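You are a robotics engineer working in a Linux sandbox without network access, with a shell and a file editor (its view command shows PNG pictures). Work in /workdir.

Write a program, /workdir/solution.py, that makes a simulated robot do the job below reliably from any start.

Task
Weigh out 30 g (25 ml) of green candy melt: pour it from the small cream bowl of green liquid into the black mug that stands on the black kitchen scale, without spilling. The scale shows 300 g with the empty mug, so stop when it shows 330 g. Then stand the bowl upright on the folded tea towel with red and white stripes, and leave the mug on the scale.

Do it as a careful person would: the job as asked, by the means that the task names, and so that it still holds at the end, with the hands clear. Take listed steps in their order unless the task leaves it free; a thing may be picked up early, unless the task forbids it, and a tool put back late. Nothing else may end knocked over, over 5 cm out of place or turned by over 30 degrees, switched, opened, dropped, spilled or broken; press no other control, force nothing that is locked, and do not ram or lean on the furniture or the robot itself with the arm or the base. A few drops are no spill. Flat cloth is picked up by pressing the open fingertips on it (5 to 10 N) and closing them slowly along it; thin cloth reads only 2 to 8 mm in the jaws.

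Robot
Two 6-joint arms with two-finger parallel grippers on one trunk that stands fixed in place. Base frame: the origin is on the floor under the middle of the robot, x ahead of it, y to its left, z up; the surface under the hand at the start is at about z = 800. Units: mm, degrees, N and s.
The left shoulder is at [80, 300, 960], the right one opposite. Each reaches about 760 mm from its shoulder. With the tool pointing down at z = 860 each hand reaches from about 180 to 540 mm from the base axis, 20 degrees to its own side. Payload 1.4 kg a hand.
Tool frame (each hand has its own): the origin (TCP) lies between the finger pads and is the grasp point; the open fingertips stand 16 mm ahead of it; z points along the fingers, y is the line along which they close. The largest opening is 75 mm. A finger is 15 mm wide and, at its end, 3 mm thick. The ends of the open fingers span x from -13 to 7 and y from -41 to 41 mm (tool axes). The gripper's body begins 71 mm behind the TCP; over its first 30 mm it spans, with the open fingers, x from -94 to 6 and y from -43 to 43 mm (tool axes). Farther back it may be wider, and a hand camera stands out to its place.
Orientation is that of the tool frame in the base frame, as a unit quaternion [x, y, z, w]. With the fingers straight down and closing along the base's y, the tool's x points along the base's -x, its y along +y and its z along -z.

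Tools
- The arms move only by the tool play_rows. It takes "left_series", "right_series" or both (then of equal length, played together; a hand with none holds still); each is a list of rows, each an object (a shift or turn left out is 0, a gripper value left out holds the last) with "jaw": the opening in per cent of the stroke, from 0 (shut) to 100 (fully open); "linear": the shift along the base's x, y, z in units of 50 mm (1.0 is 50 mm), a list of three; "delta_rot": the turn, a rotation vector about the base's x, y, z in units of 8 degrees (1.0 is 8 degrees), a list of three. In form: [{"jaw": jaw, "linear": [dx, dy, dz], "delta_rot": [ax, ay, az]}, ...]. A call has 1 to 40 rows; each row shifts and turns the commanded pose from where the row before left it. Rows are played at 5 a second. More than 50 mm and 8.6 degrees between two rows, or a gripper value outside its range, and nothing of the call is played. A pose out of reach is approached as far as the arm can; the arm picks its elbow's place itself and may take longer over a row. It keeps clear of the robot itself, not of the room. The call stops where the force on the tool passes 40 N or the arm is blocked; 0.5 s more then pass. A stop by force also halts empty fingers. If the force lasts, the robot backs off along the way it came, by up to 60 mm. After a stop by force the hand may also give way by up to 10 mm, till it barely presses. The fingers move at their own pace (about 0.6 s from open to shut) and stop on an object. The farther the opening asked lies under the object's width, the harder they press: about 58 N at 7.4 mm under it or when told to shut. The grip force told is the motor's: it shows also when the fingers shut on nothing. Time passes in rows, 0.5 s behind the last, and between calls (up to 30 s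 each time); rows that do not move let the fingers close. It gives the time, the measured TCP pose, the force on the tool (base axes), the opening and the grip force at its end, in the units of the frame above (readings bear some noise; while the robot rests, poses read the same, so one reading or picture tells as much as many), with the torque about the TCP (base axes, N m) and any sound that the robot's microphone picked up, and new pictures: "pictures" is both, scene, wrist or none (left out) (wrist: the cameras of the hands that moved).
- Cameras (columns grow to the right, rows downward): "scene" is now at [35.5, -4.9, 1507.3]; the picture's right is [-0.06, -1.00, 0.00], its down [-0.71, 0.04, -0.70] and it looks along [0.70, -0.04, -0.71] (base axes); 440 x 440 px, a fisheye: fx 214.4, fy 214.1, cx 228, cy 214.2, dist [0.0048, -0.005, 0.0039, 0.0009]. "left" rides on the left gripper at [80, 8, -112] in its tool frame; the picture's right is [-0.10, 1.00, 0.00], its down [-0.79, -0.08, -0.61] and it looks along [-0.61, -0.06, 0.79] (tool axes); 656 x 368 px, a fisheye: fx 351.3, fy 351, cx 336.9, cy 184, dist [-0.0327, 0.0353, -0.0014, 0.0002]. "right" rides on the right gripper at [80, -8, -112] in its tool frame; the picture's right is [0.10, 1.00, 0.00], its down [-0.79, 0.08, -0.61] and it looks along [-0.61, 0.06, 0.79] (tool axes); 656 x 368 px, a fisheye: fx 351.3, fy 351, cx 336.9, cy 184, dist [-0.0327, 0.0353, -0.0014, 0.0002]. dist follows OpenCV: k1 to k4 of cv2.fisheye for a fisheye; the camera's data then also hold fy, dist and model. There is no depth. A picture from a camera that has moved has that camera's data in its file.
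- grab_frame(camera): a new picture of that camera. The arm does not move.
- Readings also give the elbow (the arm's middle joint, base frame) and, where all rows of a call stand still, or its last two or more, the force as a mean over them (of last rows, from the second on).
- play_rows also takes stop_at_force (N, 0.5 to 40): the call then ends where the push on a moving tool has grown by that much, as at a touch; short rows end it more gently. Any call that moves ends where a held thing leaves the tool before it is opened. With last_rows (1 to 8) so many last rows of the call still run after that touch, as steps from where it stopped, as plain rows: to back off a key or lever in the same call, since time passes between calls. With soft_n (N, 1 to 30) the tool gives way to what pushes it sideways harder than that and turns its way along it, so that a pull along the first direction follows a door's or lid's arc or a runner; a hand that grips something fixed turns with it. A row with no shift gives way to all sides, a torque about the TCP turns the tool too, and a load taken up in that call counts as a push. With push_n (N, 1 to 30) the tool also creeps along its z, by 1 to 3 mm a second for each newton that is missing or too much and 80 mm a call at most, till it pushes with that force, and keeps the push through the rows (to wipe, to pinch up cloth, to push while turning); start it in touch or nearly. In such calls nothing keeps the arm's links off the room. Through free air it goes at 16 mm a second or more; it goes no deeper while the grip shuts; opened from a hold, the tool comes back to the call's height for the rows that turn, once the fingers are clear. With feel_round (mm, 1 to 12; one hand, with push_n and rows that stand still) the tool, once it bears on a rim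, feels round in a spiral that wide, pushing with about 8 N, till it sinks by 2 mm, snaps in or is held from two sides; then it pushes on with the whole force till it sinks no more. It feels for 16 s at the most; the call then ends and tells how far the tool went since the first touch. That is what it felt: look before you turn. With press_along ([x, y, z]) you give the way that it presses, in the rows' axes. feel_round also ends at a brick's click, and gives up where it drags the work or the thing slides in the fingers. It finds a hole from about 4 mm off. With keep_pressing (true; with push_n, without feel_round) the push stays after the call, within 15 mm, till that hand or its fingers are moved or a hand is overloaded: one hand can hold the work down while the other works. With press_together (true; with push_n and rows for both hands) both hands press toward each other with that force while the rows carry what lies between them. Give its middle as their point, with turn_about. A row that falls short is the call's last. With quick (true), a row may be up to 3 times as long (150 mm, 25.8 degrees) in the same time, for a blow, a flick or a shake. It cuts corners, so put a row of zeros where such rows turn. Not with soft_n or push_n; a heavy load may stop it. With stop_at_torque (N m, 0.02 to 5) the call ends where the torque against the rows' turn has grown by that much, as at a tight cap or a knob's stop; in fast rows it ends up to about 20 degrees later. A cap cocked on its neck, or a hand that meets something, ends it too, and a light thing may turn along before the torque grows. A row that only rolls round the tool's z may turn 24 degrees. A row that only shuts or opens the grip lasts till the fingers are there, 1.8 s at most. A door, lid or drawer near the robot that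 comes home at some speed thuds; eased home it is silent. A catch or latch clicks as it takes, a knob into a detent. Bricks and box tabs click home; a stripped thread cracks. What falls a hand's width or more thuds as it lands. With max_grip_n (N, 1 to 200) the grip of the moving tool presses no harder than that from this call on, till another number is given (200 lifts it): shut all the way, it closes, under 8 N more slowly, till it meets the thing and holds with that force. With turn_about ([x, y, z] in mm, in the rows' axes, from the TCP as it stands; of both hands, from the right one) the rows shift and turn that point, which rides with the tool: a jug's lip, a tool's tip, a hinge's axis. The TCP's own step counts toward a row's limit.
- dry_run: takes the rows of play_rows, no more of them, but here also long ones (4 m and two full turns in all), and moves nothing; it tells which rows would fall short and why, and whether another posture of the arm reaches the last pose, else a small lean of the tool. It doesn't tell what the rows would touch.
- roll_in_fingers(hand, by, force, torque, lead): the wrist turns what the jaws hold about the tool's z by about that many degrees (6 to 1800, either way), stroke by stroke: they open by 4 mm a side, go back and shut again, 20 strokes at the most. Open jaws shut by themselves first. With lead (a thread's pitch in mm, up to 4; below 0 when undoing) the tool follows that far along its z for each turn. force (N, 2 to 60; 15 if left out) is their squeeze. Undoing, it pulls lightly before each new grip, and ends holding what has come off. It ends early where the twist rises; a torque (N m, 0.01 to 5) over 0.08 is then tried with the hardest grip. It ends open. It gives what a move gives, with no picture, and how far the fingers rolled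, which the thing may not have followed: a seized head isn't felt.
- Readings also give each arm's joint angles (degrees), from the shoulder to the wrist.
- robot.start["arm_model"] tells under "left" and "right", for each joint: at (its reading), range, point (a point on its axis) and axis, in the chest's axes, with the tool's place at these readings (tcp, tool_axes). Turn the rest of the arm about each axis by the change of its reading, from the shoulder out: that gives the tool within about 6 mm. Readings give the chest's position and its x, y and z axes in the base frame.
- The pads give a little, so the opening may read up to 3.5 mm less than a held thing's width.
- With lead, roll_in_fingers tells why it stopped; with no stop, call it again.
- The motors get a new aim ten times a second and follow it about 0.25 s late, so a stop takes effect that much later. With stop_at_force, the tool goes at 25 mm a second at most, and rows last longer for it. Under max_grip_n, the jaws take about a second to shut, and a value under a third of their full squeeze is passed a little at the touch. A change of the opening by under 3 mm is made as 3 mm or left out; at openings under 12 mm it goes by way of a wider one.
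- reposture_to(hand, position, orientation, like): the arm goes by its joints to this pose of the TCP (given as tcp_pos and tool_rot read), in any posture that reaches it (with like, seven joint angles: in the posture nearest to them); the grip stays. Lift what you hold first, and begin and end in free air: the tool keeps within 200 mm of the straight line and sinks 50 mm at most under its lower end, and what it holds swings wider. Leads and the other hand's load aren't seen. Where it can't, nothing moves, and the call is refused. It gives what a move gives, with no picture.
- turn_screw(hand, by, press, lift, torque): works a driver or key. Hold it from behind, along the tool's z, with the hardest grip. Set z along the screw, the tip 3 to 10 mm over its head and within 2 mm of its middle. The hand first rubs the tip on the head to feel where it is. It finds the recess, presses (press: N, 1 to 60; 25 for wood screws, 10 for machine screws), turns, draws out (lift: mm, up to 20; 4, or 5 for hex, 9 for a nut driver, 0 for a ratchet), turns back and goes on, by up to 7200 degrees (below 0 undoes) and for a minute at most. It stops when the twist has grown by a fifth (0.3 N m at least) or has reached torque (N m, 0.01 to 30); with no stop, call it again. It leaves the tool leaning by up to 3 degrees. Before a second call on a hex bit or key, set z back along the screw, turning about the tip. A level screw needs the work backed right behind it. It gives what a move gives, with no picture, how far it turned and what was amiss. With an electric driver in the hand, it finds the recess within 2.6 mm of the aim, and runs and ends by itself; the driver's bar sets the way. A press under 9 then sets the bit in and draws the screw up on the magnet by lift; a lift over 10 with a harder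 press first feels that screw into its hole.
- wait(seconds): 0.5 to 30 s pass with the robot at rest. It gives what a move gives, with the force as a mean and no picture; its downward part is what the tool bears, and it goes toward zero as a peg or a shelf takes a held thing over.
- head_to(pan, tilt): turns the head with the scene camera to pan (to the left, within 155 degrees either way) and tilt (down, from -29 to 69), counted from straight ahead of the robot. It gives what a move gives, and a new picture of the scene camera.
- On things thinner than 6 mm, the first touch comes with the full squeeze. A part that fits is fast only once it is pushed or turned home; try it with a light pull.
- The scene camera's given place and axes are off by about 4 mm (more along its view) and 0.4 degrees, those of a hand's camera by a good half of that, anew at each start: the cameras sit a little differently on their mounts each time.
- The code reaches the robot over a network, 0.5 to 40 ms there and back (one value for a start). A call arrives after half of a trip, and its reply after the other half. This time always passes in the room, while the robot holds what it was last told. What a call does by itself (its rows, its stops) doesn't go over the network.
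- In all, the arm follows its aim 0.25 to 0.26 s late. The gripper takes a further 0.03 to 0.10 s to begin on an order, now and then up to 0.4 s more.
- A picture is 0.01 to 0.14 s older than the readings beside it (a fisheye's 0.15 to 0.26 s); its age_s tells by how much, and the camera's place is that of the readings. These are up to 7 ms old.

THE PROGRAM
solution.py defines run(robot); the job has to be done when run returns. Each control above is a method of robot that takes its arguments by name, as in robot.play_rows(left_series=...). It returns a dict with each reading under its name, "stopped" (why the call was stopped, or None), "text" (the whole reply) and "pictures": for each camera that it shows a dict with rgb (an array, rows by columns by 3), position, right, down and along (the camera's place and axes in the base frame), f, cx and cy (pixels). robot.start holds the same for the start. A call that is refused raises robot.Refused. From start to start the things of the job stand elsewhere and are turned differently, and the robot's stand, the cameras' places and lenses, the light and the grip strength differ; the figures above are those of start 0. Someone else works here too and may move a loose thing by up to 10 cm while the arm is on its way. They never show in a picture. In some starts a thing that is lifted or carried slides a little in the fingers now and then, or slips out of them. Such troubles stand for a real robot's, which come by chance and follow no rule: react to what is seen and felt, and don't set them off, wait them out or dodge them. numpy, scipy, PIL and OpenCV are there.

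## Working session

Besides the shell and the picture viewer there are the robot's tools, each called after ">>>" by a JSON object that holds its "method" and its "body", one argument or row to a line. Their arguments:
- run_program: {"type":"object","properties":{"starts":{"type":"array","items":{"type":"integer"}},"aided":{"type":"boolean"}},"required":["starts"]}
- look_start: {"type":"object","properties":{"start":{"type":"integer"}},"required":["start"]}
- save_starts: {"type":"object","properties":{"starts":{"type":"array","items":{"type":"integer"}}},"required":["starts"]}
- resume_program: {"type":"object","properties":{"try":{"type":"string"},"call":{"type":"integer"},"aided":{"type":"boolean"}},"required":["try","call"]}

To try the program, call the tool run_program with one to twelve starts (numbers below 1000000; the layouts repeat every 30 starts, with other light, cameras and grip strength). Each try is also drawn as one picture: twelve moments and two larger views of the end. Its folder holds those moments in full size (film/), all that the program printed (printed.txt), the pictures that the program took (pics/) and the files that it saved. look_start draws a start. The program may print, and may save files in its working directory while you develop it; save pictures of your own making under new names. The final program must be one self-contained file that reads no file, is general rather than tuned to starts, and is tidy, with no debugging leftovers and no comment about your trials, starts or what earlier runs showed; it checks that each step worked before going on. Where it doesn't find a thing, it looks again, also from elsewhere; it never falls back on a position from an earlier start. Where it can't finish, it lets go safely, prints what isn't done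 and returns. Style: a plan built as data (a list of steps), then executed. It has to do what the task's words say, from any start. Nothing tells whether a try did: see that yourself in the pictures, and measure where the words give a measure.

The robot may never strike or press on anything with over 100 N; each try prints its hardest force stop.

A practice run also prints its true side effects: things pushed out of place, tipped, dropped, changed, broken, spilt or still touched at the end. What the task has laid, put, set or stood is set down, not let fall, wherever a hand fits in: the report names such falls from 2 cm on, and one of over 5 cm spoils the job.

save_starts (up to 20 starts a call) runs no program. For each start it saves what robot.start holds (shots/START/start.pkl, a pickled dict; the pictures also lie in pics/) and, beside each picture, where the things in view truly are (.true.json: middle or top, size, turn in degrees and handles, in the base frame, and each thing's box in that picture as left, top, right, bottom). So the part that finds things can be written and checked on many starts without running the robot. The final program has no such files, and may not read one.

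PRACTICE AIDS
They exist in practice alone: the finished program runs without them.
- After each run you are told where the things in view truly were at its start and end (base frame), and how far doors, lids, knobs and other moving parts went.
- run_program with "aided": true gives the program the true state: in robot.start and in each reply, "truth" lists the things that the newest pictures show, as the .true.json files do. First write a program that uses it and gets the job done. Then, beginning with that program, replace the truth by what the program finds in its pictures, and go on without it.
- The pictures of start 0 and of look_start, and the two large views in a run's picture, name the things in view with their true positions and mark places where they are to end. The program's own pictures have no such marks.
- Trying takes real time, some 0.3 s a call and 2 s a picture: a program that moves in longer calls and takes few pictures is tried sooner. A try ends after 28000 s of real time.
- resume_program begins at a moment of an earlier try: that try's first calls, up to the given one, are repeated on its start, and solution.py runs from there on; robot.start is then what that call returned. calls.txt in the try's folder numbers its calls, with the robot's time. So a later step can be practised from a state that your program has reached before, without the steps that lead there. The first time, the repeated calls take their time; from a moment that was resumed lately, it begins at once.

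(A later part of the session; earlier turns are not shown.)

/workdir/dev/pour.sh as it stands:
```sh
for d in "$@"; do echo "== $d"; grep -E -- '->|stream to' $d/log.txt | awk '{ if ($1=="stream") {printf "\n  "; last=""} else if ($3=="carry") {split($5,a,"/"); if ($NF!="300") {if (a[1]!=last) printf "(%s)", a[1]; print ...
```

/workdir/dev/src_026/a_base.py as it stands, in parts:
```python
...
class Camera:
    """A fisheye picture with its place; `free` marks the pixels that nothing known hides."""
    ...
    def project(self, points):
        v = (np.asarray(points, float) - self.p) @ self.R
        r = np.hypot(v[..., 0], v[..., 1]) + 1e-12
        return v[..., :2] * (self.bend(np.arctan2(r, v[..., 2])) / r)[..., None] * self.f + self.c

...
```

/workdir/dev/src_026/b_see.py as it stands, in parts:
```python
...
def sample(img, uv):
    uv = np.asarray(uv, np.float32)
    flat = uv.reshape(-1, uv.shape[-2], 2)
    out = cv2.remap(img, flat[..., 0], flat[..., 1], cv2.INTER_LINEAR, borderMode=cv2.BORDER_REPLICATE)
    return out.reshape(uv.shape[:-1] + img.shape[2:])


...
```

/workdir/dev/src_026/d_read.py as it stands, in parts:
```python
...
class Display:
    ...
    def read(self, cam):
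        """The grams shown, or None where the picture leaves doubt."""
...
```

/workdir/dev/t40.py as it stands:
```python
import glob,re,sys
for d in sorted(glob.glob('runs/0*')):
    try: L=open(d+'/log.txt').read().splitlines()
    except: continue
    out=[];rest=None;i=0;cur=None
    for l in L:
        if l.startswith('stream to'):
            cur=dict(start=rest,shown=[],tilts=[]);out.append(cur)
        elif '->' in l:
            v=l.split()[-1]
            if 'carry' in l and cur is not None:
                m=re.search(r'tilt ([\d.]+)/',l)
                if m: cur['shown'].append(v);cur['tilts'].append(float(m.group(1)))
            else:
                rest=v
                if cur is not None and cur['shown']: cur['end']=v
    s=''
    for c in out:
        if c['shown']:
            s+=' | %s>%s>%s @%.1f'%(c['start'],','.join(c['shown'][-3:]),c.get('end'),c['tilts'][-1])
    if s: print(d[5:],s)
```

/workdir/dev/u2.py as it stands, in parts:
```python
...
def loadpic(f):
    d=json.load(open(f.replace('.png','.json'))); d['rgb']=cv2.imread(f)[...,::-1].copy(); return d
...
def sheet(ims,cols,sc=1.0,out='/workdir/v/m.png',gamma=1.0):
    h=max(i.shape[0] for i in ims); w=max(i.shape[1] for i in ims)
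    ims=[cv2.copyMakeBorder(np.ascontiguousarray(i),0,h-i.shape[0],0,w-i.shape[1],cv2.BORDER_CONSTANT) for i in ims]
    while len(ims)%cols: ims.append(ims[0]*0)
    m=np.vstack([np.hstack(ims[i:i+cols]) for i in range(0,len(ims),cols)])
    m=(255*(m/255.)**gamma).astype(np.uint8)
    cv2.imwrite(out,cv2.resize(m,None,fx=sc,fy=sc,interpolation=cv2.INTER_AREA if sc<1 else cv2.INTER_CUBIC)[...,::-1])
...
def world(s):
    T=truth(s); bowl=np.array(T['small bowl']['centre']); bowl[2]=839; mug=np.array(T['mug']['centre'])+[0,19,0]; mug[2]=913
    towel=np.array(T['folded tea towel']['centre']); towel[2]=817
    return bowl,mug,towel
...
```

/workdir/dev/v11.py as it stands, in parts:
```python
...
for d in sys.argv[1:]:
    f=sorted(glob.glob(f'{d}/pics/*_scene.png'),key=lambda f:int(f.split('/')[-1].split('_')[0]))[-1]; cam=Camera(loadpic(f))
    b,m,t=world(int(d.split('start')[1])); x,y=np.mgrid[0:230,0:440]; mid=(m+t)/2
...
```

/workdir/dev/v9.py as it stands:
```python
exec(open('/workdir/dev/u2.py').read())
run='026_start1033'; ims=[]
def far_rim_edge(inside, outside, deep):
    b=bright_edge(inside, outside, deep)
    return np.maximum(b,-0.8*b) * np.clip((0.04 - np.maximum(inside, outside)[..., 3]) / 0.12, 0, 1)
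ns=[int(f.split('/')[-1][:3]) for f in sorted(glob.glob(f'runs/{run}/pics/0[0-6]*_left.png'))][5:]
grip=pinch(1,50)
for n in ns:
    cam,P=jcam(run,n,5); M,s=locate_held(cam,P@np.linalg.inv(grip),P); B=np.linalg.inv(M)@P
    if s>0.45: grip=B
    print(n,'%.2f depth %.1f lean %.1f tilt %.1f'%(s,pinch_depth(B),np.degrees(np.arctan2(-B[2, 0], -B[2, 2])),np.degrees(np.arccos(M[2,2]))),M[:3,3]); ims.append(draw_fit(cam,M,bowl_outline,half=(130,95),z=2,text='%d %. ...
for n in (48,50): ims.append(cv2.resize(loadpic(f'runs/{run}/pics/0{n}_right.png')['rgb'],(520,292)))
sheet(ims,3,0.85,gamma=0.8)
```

```bash
cd /workdir; sed -i 's/for n in (48,50)/for n in (48,51)/' dev/v9.py; python3 dev/v9.py >/dev/null; sed -n 60,260p runs/026_start1033/calls.txt | awk '{printf "%s:%s:%s ", $1,$2,substr($4,1,1)}' | cut -c1-900; ls runs/026_start1033/pics/*.png | sed 's/.*\///; s/.png//' | sed -n 18,36p | tr '\n' ' '
```

```text
60:114.0:p 61:115.0:p 62:115.9:p 63:116.8:p 64:119.1:p 65:121.7:p 66:124.2:p 67:126.9:p 68:128.4:p 69:129.5:h 70:141.1:p 71:143.1:p 72:144.1:w 73:144.1:g 74:147.8:p 75:148.8:w 76:148.8:g 77:151.8:p 78:152.8:w 79:152.8:g 80:154.3:p 81:155.3:w 82:155.3:g 83:157.6:p 84:158.6:w 85:158.7:g 86:161.1:p 87:162.1:w 88:162.1:g 89:165.7:p 90:166.7:w 91:166.7:g 92:171.7:p 93:172.8:w 94:172.8:g 95:181.4:p 96:183.1:p 97:184.7:p 98:185.7:w 99:185.7:g 100:190.6:p 101:199.7:p 102:202.7:p 103:204.2:w 104:204.2:g 105:205.9:w 106:205.9:g 107:207.1:w 108:207.1:g 109:209.5:p 110:210.2:p 111:210.2:g 112:211.1:p 113:211.1:g 114:212.0:p 115:212.0:g 116:212.8:p 117:212.9:g 118:213.7:p 119:213.8:g 120:214.6:p 121:214.7:g 122:215.5:p 123:215.5:g 124:216.4:p 125:216.4:g 126:217.3:p 127:217.3:g 128:218.2:p 129:218.2:g 130:219.1:p 131:219.1:g 132:220.0:p 133:220.0:g 134:220.9:p 135:220.9:g 136:221.8:p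 137:221.8:g 138:
064_scene 085_scene 090_right 094_right 097_right 100_right 104_right 107_right 111_right 114_right 120_right 126_left 128_left 130_right 133_left 136_left 138_left 140_left 142_left 
```

View /workdir/v/m.png

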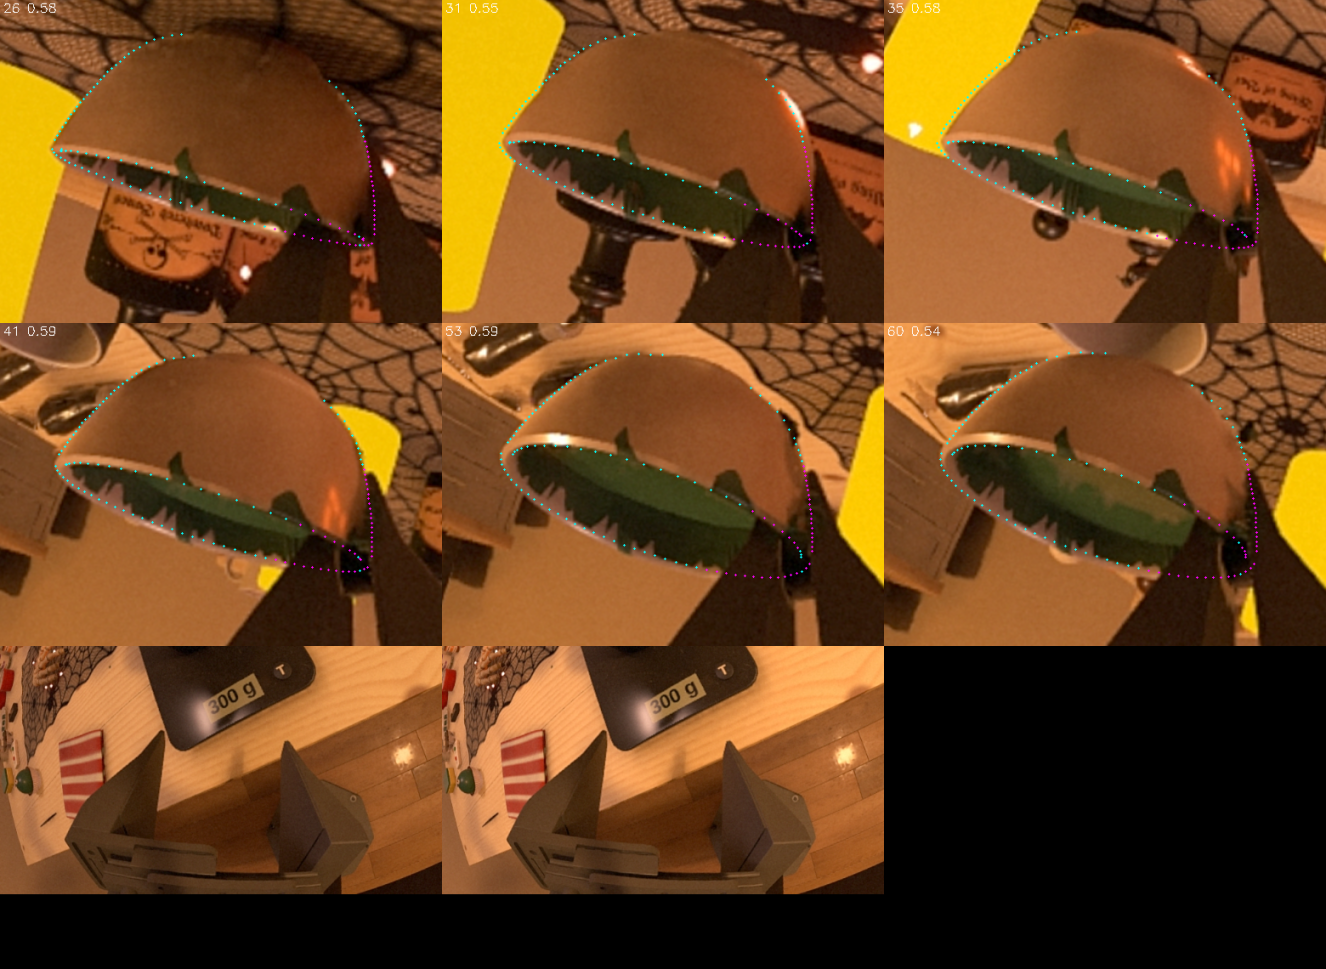

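```bash
cd /workdir; cat > dev/v12.py <<'E'
exec(open('/workdir/dev/u2.py').read())
ims=[]
for d in sys.argv[1:]:
  for f in sorted(glob.glob(f'{d}/pics/*_scene.png'),key=lambda f:int(f.split('/')[-1].split('_')[0]))[1:9]:
    cam=Camera(loadpic(f))
    b,m,t=world(int(d.split('start')[1])); x,y=np.mgrid[0:190,0:340]; mid=(m+t)/2
    P=np.dstack([mid[0]+130-x*1.3,mid[1]+235-y*1.3,np.full(x.shape,808)])
    im=cv2.remap(cam.rgb,*np.moveaxis(cam.project(P).astype(np.float32),-1,0),cv2.INTER_CUBIC)
    cv2.putText(im,d[9:]+' '+f.split('/')[-1][:3],(3,14),0,0.5,(255,255,255),1); ims.append(im)
sheet(ims,4,1,gamma=0.7)
E
python3 dev/v12.py runs/026_start1033 runs/025_start222 runs/025_start227
```

```text
(no output)
```

View /workdir/v/m.png

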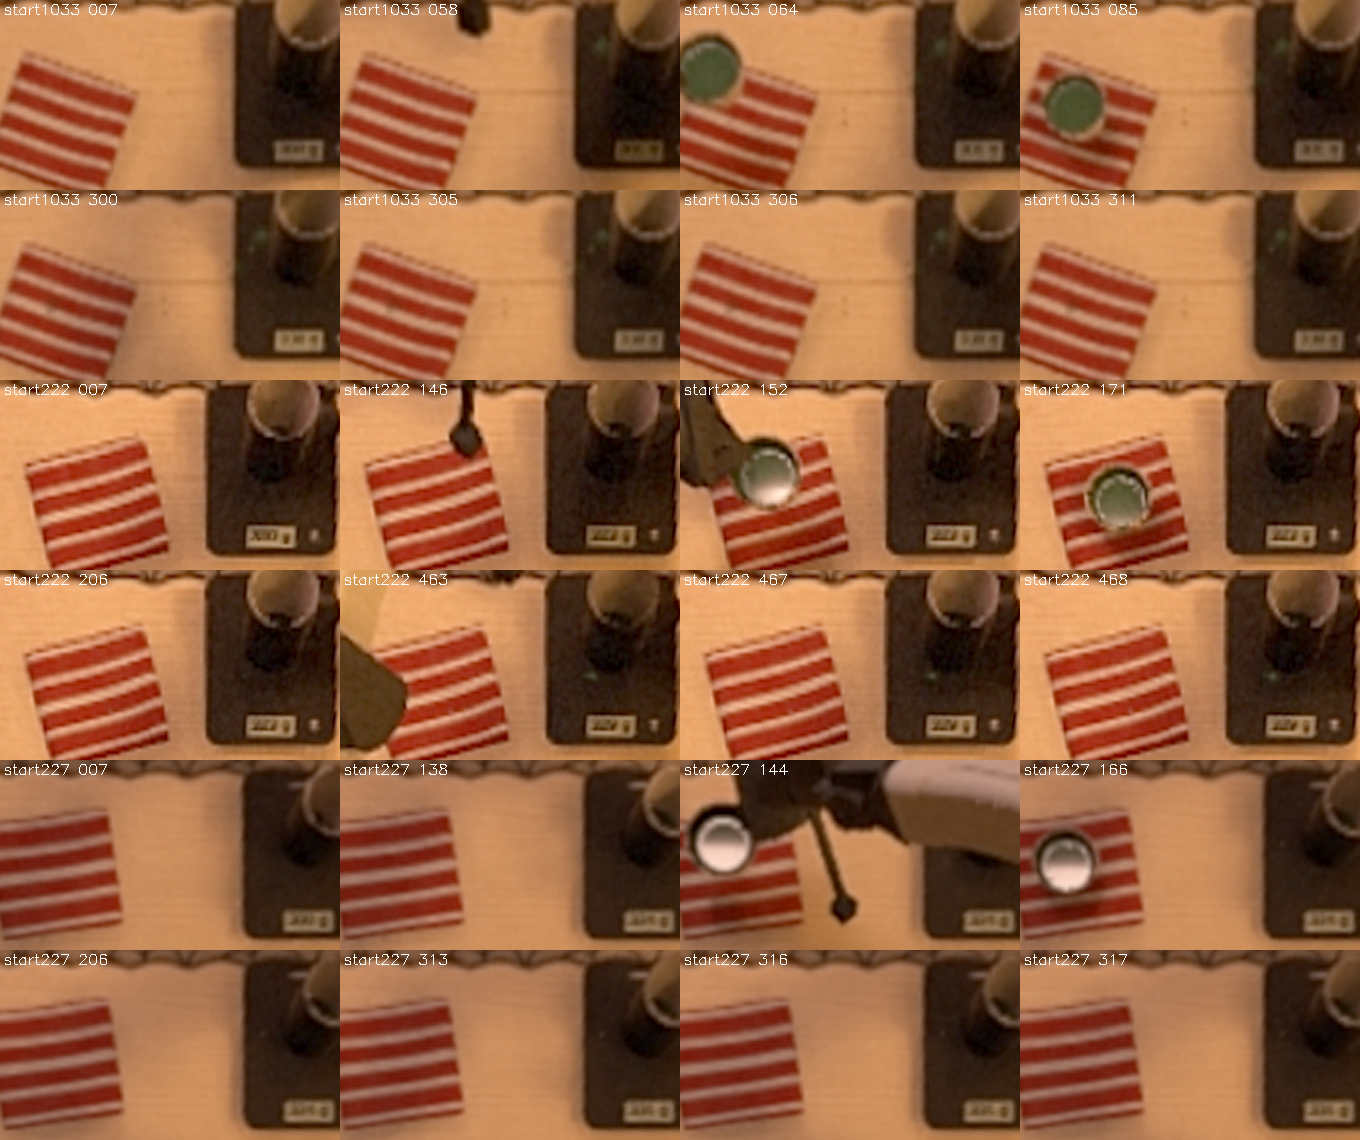

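```bash
cd /workdir; python3 dev/t40.py | grep ^027; bash dev/pour.sh runs/027* | cut -c1-150 | grep -A3 ==; cat > dev/v13.py <<'E'
exec(open('/workdir/dev/u2.py').read())
ims=[]
for d in sys.argv[1:]:
    fs=sorted(glob.glob(f'{d}/pics/*_scene.png'),key=lambda f:int(f.split('/')[-1].split('_')[0])); b,m,t=world(int(d.split('start')[1])); G=[]
    x,y=np.mgrid[0:250,0:270]; P=np.dstack([830-x*2.2,(m[1]+370)-y*2.0,np.full(x.shape,805)])
    for f in (fs[1],fs[-1]):
        cam=Camera(loadpic(f)); im=sample(cv2.GaussianBlur(cam.rgb.astype(np.float32),(0,0),0.6),cam.project(P)); g=(im[...,1]-0.55*im[...,0]); G.append((im,g))
    D=G[1][1]-G[0][1]; D-=cv2.medianBlur(D,5)*0+cv2.GaussianBlur(D,(0,0),12)
    im=(0.6*G[1][0]).astype(np.uint8); im[...,1]=np.clip(im[...,1]+np.clip(D-3,0,20)*25,0,255)
    cv2.putText(im,d[9:],(3,14),0,0.5,(255,255,255),1); ims.append(im)
sheet(ims,5,1,gamma=0.9)
E
python3 dev/v13.py runs/026* runs/027* runs/024*
```

```text
027_start1021  | 300>313,314,315>313 @29.5 | 314>323,324,325>322 @33.4 | 322>330,325,330>328 @35.2 | 328>328,328,333>330 @37.7
027_start1033  | 300>322,322,327>323 @36.0 | 323>323,327,330>326 @36.6 | 326>327,327,331>329 @39.6 | 329>329,329,333>330 @39.6
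027_start1035  | 300>322,323,324>320 @31.6 | 321>329,329,330>326 @29.8 | 326>326,326,326>327 @29.8 | 327>327,328,333>329 @31.3
== runs/027_start1021
[300] [300] 
  (26.0)301 (26.7)303 (27.4)305 (28.1)307 309 311 312 313 (28.8)314 (29.5)315 [313] [313] 
  [314] [314] 
--
== runs/027_start1033
[300] [300] 
  (32.0)304 (32.7)310 314 315 316 317 (33.4)317 (34.1)318 (34.8)320 (35.5)322 325 325 322 322 (36.0)327 [323] [323] 
  (34.5)323 (35.2)323 (35.9)323 (36.6)327 330 [326] [326] 
--
== runs/027_start1035
[300] [300] 
  (26.0)301 (26.7)303 (27.4)305 307 309 311 312 313 (28.1)314 (28.8)314 (29.5)315 (30.2)316 (30.9)317 (31.6)319 320 322 322 323 324 [320] [320] 
  [321] [321] 
```

View /workdir/v/m.png

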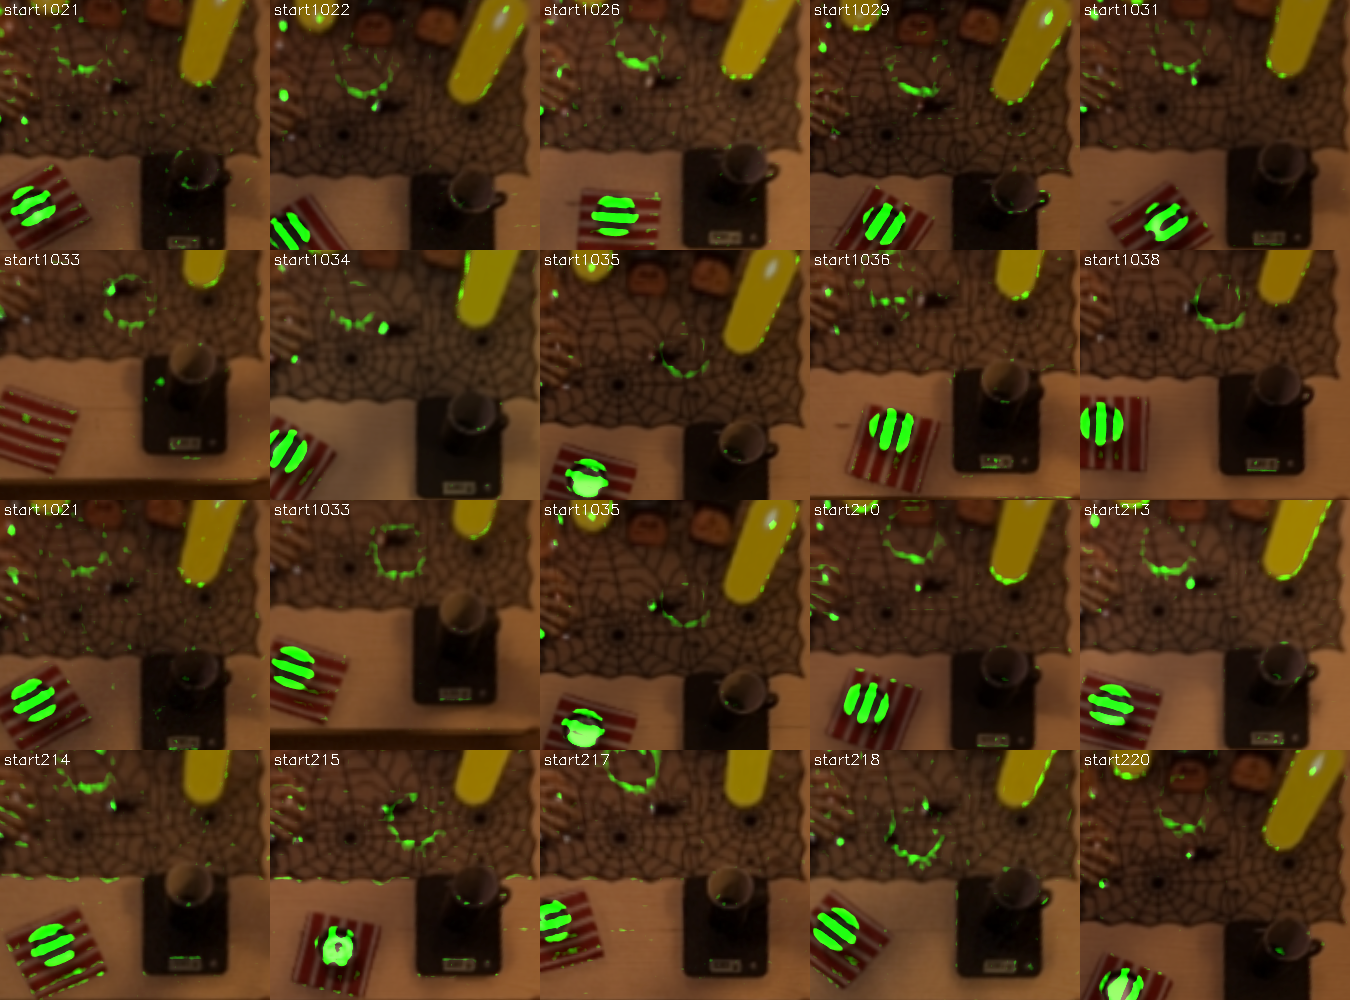

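```bash
cd /workdir; ls; ls src dev; wc -l src/*; cat src/a_base* src/b_see*
```

```text
dev
pics
runs
shots
solution.py
src
start0
v
dev:
arm.py
base.py
build.sh
d_read_old.py
e1.py
e2.py
e3.py
e4.py
e5.py
e6.py
e7.py
e8.py
fake.py
held.sh
mk.sh
mont.py
mv.py
o.png
p.py
plan.py
pour.sh
read.py
scene.py
see.py
solution_026.py
src_016
src_017
src_020
src_022
src_026
t1.py
t10.py
t11.py
t12.py
t13.py
t14.py
t15.py
t16.py
t17.py
t18.py
t19.py
t2.py
t20.py
t21.py
t22.py
t23.py
t24.py
t25.py
t26.py
t27.py
t28.py
t29.py
t3.py
t30.py
t31.py
t32.py
t4.py
t40.py
t41.py
t42.py
t43.py
t5.py
t6.py
t7.py
t8.py
t9.py
u2.py
util.py
v1.py
v10.py
v11.py
v12.py
v13.py
v2.py
v3.py
v4.py
v5.py
v6.py
v7.py
v8.py
v9.py
wrap.py
x1.py
x2.py
x3.py
x4.py
x5.py

src:
a_base.py
b_see.py
c_scene.py
d_read.py
e_arm.py
f_plan.py
g_job.py
  184 src/a_base.py
  202 src/b_see.py
  111 src/c_scene.py
  106 src/d_read.py
  128 src/e_arm.py
  236 src/f_plan.py
  458 src/g_job.py
 1425 total
"""Weighs green candy melt into the mug on the scale and stands the bowl on the tea towel.

One hand pinches the bowl's rim and pours; the camera of the other reads the scale.
Lengths are in mm and angles in degrees; a pose is a 4 x 4 matrix.
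"""
import collections
import copy
import functools
import itertools
import math

import cv2
import numpy as np
from scipy.spatial.transform import Rotation as Rot

EMPTY_GRAMS, WANTED_GRAMS = 300, 330

TABLE = 800.0
BOWL_R, BOWL_H, WALL_SLOPE = 40.5, 39.0, 19.5
BOWL_PROFILE = np.array([[40.5, -1.5], [39.3, -6], [37.85, -11], [35.8, -16],
                         [33.4, -21.5], [30.2, -27], [27.3, -30.5], [22, -34]])
MUG_R, MUG_H = 39.0, 95.0
SCALE_SIZE, SCALE_H = (220, 170), 18.0
DISPLAY_SIZE, DISPLAY_X = (24, 62), -86.0
TOWEL_SIDE, TOWEL_H = 160.0, 17.0
CANDLE_R = 38.0

UP = np.array([0.0, 0.0, 1.0])


class Setback(Exception):
    """A step did not work out."""


# ---------------------------------------------------------------- geometry

def unit(v):
    v = np.asarray(v, float)
    return v / np.linalg.norm(v)


def turn(axis, degrees):
    x, y, z = unit(axis)
    k = np.array([[0, -z, y], [z, 0, -x], [-y, x, 0]])
    a = math.radians(degrees)
    return np.eye(3) + math.sin(a) * k + (1 - math.cos(a)) * k @ k


def rotvec(R):
    return np.degrees(Rot.from_matrix(R).as_rotvec())


def from_rotvec(v):
    return Rot.from_rotvec(np.radians(v)).as_matrix()


def pose(p=(0, 0, 0), R=np.eye(3)):
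    T = np.eye(4)
    T[:3, 3], T[:3, :3] = p, R
    return T


def level(p, yaw):
    return pose(p, turn(UP, yaw))


def shifted(T, d):
    return pose(T[:3, 3] + d, T[:3, :3])


def apply(T, points):
    return np.asarray(points, float) @ T[:3, :3].T + T[:3, 3]


def blend(A, B, share):
    v = rotvec(B[:3, :3] @ A[:3, :3].T)
    return pose(A[:3, 3] + share * (B[:3, 3] - A[:3, 3]), from_rotvec(share * v) @ A[:3, :3])


def gap(A, B):
    """Distance and angle between two poses."""
    return np.linalg.norm(B[:3, 3] - A[:3, 3]), np.linalg.norm(rotvec(B[:3, :3] @ A[:3, :3].T))


def heading(a, b):
    return math.degrees(math.atan2(b[1] - a[1], b[0] - a[0]))


def along(yaw):
    return turn(UP, yaw)[:, 0]


def circle(r, z=0.0, n=72):
    a = (np.arange(n) + 0.5) * 2 * np.pi / n
    return np.stack([r * np.cos(a), r * np.sin(a), np.full(n, z)], 1)


def pointing_down(yaw, pitch):
    """Tool axes with the fingers pitched forward from straight down."""
    return turn(UP, yaw) @ turn([0, 1, 0], -pitch) @ np.diag([-1.0, 1.0, -1.0])


class Kinematics:
    """One arm's six moving joints, from the robot's arm model."""
    MOVING = [0, 1, 3, 4, 5, 6]

    def __init__(self, start, hand):
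        model = start["arm_model"][hand]
        chest = pose(start["chest position"], np.array(start["chest axes"], float).T)
        self.at = np.array(model["at"])[self.MOVING]
        self.low, self.high = np.array(model["range"])[self.MOVING].T
        self.points = apply(chest, np.array(model["point"])[self.MOVING])
        self.axes = np.array([unit(chest[:3, :3] @ model["axis"][i]) for i in self.MOVING])
        self.tool = chest @ pose(model["tcp"], np.array(model["tool_axes"]).T)
        self.tool[:3, :3] = Rot.from_matrix(self.tool[:3, :3]).as_matrix()
        self.shoulder = self.points[0]
        self.side = 1 if hand == "left" else -1

    def chain(self, q):
        """The tool's pose, and a point on and the way of each joint's axis."""
        T, points, axes = np.eye(4), [], []
        for point, axis, angle in zip(self.points, self.axes, q - self.at):
            points.append(apply(T, point))
            axes.append(T[:3, :3] @ axis)
            R = turn(axis, angle)
            T = T @ pose(point - R @ point, R)
        return T @ self.tool, np.array(points), np.array(axes)

    def forward(self, q):
        return self.chain(q)[0]

    def inverse(self, goal, q, rounds=40):
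        """Joint angles near q for a tool pose, and by how much they miss it."""
        for _ in range(rounds):
            T, points, axes = self.chain(q)
            error = np.r_[goal[:3, 3] - T[:3, 3], 200 * np.radians(rotvec(goal[:3, :3] @ T[:3, :3].T))]
            if np.linalg.norm(error) < 0.05:
                break
            J = np.vstack([np.cross(axes, T[:3, 3] - points).T, 200 * axes.T])
            step = np.degrees(J.T @ np.linalg.solve(J @ J.T + 25 * np.eye(6), error))
            q = np.clip(q + step * 20 / max(np.abs(step).max(), 20), self.low, self.high)
        return q, float(np.linalg.norm(error))


class Camera:
    """A fisheye picture with its place; `free` marks the pixels that nothing known hides."""

    def __init__(self, picture):
        self.rgb = picture["rgb"]
        self.p = np.array(picture["position"], float)
        self.R = Rot.from_matrix(np.array([picture[k] for k in ("right", "down", "along")], float).T).as_matrix()
        self.f = np.array([picture["f"], picture.get("fy", picture["f"])], float)
        self.c = np.array([picture["cx"], picture["cy"]], float)
        self.k = np.array(picture.get("dist", np.zeros(4)), float)
        self.free = np.pad(np.ones(np.subtract(self.rgb.shape[:2], 6), np.float32), 3)

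    def placed(self, T):
        cam = copy.copy(self)
        cam.p, cam.R, cam.free = T[:3, 3], T[:3, :3], self.free.copy()
        return cam

    def bend(self, angle):
        return angle * np.polyval(np.r_[self.k[::-1], 1], angle * angle)

    def project(self, points):
        v = (np.asarray(points, float) - self.p) @ self.R
        r = np.hypot(v[..., 0], v[..., 1]) + 1e-12
        return v[..., :2] * (self.bend(np.arctan2(r, v[..., 2])) / r)[..., None] * self.f + self.c

    def rays(self, uv):
        m = (np.asarray(uv, float) - self.c) / self.f
        angle = bent = np.hypot(m[..., 0], m[..., 1]) + 1e-12
        for _ in range(8):
            angle = angle - (self.bend(angle) - bent)
        return np.concatenate([m * (np.sin(angle) / bent)[..., None], np.cos(angle)[..., None]], -1) @ self.R.T

    def on_level(self, uv, z):
        rays = self.rays(uv)
        return self.p + rays * ((z - self.p[2]) / rays[..., 2])[..., None]

    def hide_behind(self, corners):
        hull = cv2.convexHull(self.project(corners).round().astype(np.int32))
        cv2.fillConvexPoly(self.free, hull, 0)
        cv2.polylines(self.free, [hull], True, 0, 7)


# ---------------------------------------------------------------- outlines in a hand's picture

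FINGER = np.array([[-44.5, 0, -40.5], [-6.5, 0, 14.4], [6.8, 0, 14],
                   [6.8, 2.5, 13.1], [6.8, 7.2, -13.4], [6.8, 21.1, -46.5]])


def sample(img, uv):
    uv = np.asarray(uv, np.float32)
    flat = uv.reshape(-1, uv.shape[-2], 2)
    out = cv2.remap(img, flat[..., 0], flat[..., 1], cv2.INTER_LINEAR, borderMode=cv2.BORDER_REPLICATE)
    return out.reshape(uv.shape[:-1] + img.shape[2:])


def log_colour(rgb, blur=0.7):
    return np.log(cv2.GaussianBlur(rgb.astype(np.float32), (0, 0), blur) + 12)


def edge_layers(rgb):
    """Log red, green and blue, a greenness that is freed of the room's colour cast, and smoothness."""
    colour = log_colour(rgb)
    green = colour[..., 1] - colour[..., 0]
    green = green - np.median(green[rgb.max(2) > 40]) - 0.3
    yellow = (rgb[..., 0] > 150) & (rgb[..., 1] > 130)
    green = np.where(yellow, np.minimum(green, -0.1), green)
    rough = cv2.GaussianBlur(np.hypot(*np.gradient(colour.mean(2))), (0, 0), 2)
    return np.dstack([colour, green, np.clip(1.6 - rough / 0.06, 0.1, 1)]).astype(np.float32)


def fingers(width):
    """The corners of both fingers in the tool frame."""
    return [FINGER * [1, s, 1] + [0, s * width / 2, 0] for s in (-1, 1)]


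def camera_shift(cam, width):
    """How far a hand's camera, given in the tool frame, sits off its place, from the fingers' outline."""
    points, ways = [], []
    for corners in fingers(width):
        for a, b, n in zip(corners, corners[1:], (12, 3, 1, 8, 9)):
            points += [a + (i + 0.5) / n * (b - a) for i in range(n)]
            ways += [unit(b - a)] * n
    points = np.array(points)
    t = cam.project(points + 0.1 * np.array(ways)) - cam.project(points)
    normals = np.c_[t[:, 1], -t[:, 0]] / np.linalg.norm(t, axis=1)[:, None]
    best = np.zeros(3)
    for step, count, blur, half in ((0.8, 9, 1.3, 2.0), (0.25, 5, 0.7, 1.0)):
        g = np.arange(-count, count + 1) * step
        grid = best + np.stack(np.meshgrid(g, g, 1.4 * g), -1).reshape(-1, 3)
        img = np.sqrt(cv2.GaussianBlur(cam.rgb.astype(np.float32), (0, 0), blur))
        uv = cam.project(points - grid[:, None])
        edge = np.linalg.norm(sample(img, uv + half * normals) - sample(img, uv - half * normals), axis=-1)
        best = grid[(np.sqrt(edge).mean(1) - 0.0004 * (grid ** 2).sum(1)).argmax()]
    return best


def rim_contour(eye, radius, tube, sign):
    """Points and normals of a round rim's outer (sign 1) or inner (-1) outline, and how near each is to the eye."""
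    middle, out = circle(radius, -tube), circle(1.0)
    normals = np.cross(np.cross(UP, out), middle - eye)
    normals *= -sign / np.linalg.norm(normals, axis=1)[:, None]
    return middle + tube * normals, normals, (out @ eye) / np.hypot(*eye[:2])


def belly_contour(eye, flank):
    """Points and normals of the outline of the bowl's outer wall on one flank (1 or -1)."""
    radii, heights = BOWL_PROFILE.T
    z = np.linspace(heights[0] - 1, heights[-1] + 0.5, 30)
    r, slope = np.interp(-z, -heights, radii), np.interp(-z, -heights, np.gradient(radii, heights))
    cosine = (r + slope * (eye[2] - z)) / np.hypot(*eye[:2])
    z, r, slope, cosine = (v[abs(cosine) < 1] for v in (z, r, slope, cosine))
    a = math.atan2(eye[1], eye[0]) + flank * np.arccos(cosine)
    normals = np.c_[np.cos(a), np.sin(a), -slope] / np.hypot(1, slope)[:, None]
    return np.c_[r * np.cos(a), r * np.sin(a), z], normals


def any_edge(inside, outside, deep):
    return 0.8 * np.linalg.norm((inside - outside)[..., :3], axis=-1)


def wall_edge(inside, outside, deep):
    return np.minimum(any_edge(inside, outside, deep), 0.8) * deep[..., 4] ** 2


def bright_edge(inside, outside, deep):
    return 1.3 * (inside - outside)[..., :3].mean(-1)


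def far_rim_edge(inside, outside, deep):
    return bright_edge(inside, outside, deep) * np.clip((0.04 - np.maximum(inside, outside)[..., 3]) / 0.12, 0, 1)


def edge_to_green(inside, outside, deep):
    return 0.8 * (outside - inside)[..., 3] + 0.4 * (inside - outside)[..., 0]


def bowl_outline(eye):
    """The bowl's outline, seen from eye in its frame, as parts of (points, normals, kind of edge)."""
    parts = [(*belly_contour(eye, flank), wall_edge) for flank in (-1, 1)]
    points, normals, near = rim_contour(eye, BOWL_R - 1.3, 1.3, -1)
    if eye[2] < 0.06 * np.linalg.norm(eye):
        return parts + [(points[near > 0.35], normals[near > 0.35], wall_edge)]
    parts.append((points[near > 0.25], normals[near > 0.25], edge_to_green))
    points, normals, near = rim_contour(eye, BOWL_R - 1.3, 1.3, 1)
    return parts + [(points[near < 0.25], normals[near < 0.25], far_rim_edge)]


def mug_outline(eye):
    points, normals, near = rim_contour(eye, MUG_R - 1.6, 1.0, 1)
    return [(points[near > 0.1], normals[near > 0.1], bright_edge),
            (points[near < 0.1], normals[near < 0.1], any_edge),
            (*rim_contour(eye, MUG_R - 1.6, 1.0, -1)[:2], bright_edge)]


def drawn(cam, T, outline):
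    """An outline's parts at pose T as (points, their pixels, normals in the picture, kind of edge)."""
    for points, normals, kind in outline(apply(np.linalg.inv(T), cam.p)):
        if len(points):
            uv = cam.project(apply(T, points))
            n = cam.project(apply(T, points + 0.1 * normals)) - uv
            yield points, uv, n / (np.linalg.norm(n, axis=1)[:, None] + 1e-12), kind


def edge_strength(cam, layers, uv, n, kind, half):
    return kind(*(sample(layers, uv + d * n) for d in (-half, half, -7))) * sample(cam.free, uv)


def search_outline(cam, layers, T, outline, span):
    """The likeliest places of an outline within span of T."""
    layers = cv2.GaussianBlur(layers, (0, 0), 1.2)
    away, middle = np.linalg.norm(T[:3, 3] - cam.p), cam.project(T[:3, 3])
    pixels = span / away * cam.f[0]
    s = np.linspace(-pixels, pixels, 2 * math.ceil(pixels / 2.5) + 1)
    grid = np.stack(np.meshgrid(s, s), -1).reshape(-1, 2)
    found = []
    for far in away * np.exp(np.linspace(-span, span, 2 * math.ceil(span / away / 0.035) + 1) / away):
        score = sum(np.clip(edge_strength(cam, layers, uv[::2] + grid[:, None], n[::2], kind, 2.0), -0.2, 0.5).sum(1)
                    for _, uv, n, kind in drawn(cam, pose(cam.p + cam.rays(middle) * far, T[:3, :3]), outline))
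        found.append((score.max(), pose(cam.p + cam.rays(middle + grid[score.argmax()]) * far, T[:3, :3])))
    return [M for _, M in sorted(found, key=lambda f: -f[0])[:4]]


def fit_outline(cam, layers, T, outline, prior):
    """The pose near T at which a round thing's outline lies best on the edges, and how well its parts do."""
    def moved(x):
        return pose(T[:3, 3] + x[:3], from_rotvec(T[:3, :2] @ x[3:]) @ T[:3, :3])

    def miss(M):
        return ((cam.project(apply(M, points)) - edges) * normals).sum(1)

    for reach in (7, 5, 3, 2.5):
        s, parts = np.arange(-reach, reach + 0.01, 0.25), []
        for points, uv, n, kind in drawn(cam, T, outline):
            e = edge_strength(cam, layers, uv[:, None] + s[:, None] * n[:, None], n[:, None], kind, 1.0)
            k = (e * np.exp(-0.5 * (s / reach) ** 2)).argmax(1)
            seen = sample(cam.free, uv) > 0.9
            parts.append((points, uv + s[k, None] * n, n, np.clip(e[np.arange(len(k)), k] / 0.4, 0, 1) * seen, seen))
        points, edges, normals, weight, seen = map(np.concatenate, zip(*parts))
        for _ in range(4):
            trust = weight / np.hypot(1, 4 * miss(T) / reach)
            here, *near = (np.r_[trust * miss(M), prior(M)] for M in [T, *map(moved, 0.01 * np.eye(5))])
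            T = moved(np.linalg.lstsq((near - here).T / 0.01, -here, rcond=None)[0])
    good = np.minimum(2 * weight, 1) * np.exp(-0.5 * miss(T) ** 2)
    cuts = np.cumsum([len(part[0]) for part in parts])[:-1]
    shares = [g.sum() / max(v.sum(), 0.7 * len(v)) for g, v in zip(np.split(good, cuts), np.split(seen, cuts))]
    return T, float(np.prod(shares) ** (1 / len(shares)))


def best_fit(cam, guesses, outline, span, prior):
    layers = edge_layers(cam.rgb)
    seeds = guesses + [M for T in guesses for M in search_outline(cam, layers, T, outline, span)]
    fits = [fit_outline(cam, layers, M, outline, prior) for M in seeds]
    return max(fits, key=lambda f: f[1] - 0.005 * (prior(f[0]) ** 2).sum())


def locate(cam, T, outline, span, tilt=2.0):
    """Pose and fit (0 to 1) of a round thing expected within span of T and tilted from it by about tilt."""
    def prior(M):
        return np.r_[np.degrees(M[:3, 2] - T[:3, 2]) / tilt, 2 * (M[:3, 3] - T[:3, 3]) / span]

    return best_fit(cam, [T], outline, span, prior)


def locate_held(cam, T, tool):
    """Pose and fit of the bowl, which may have slid from T along the flat of the fingers."""
    def prior(M):
        tipped, moved = (M[:3, 2:] - T[:3, 2:]).T @ tool[:3, :3]
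        return np.r_[np.degrees(tipped) / [6, 2, 6], moved / [6, 2, 6]]

    tips, normal, guesses = apply(tool, [0, 0, 8]), tool[:3, 1], []
    down_wall = unit(np.cross(normal, np.cross(normal, T[:3, 2])))
    for angle, slide in [(0, 0), (-6, 0), (6, 0), (12, 0), (0, 12), (12, 12), (0, 22), (12, 22)]:
        R = turn(normal, angle)
        guesses.append(pose(tips - R @ tips + slide * down_wall, R) @ T)
    return best_fit(cam, guesses, bowl_outline, 10, prior)


def shows_green(cam, bowl):
    """Whether the opening of a bowl at this pose looks green, and what lies round it doesn't."""
    green = edge_layers(cam.rgb)[..., 3]
    inside, around = (sample(green, cam.project(apply(bowl, circle(r)))) for r in (20, BOWL_R + 6))
    return np.mean(inside > -0.12) > 0.6 and np.mean(around > 0.05) < 0.12
```

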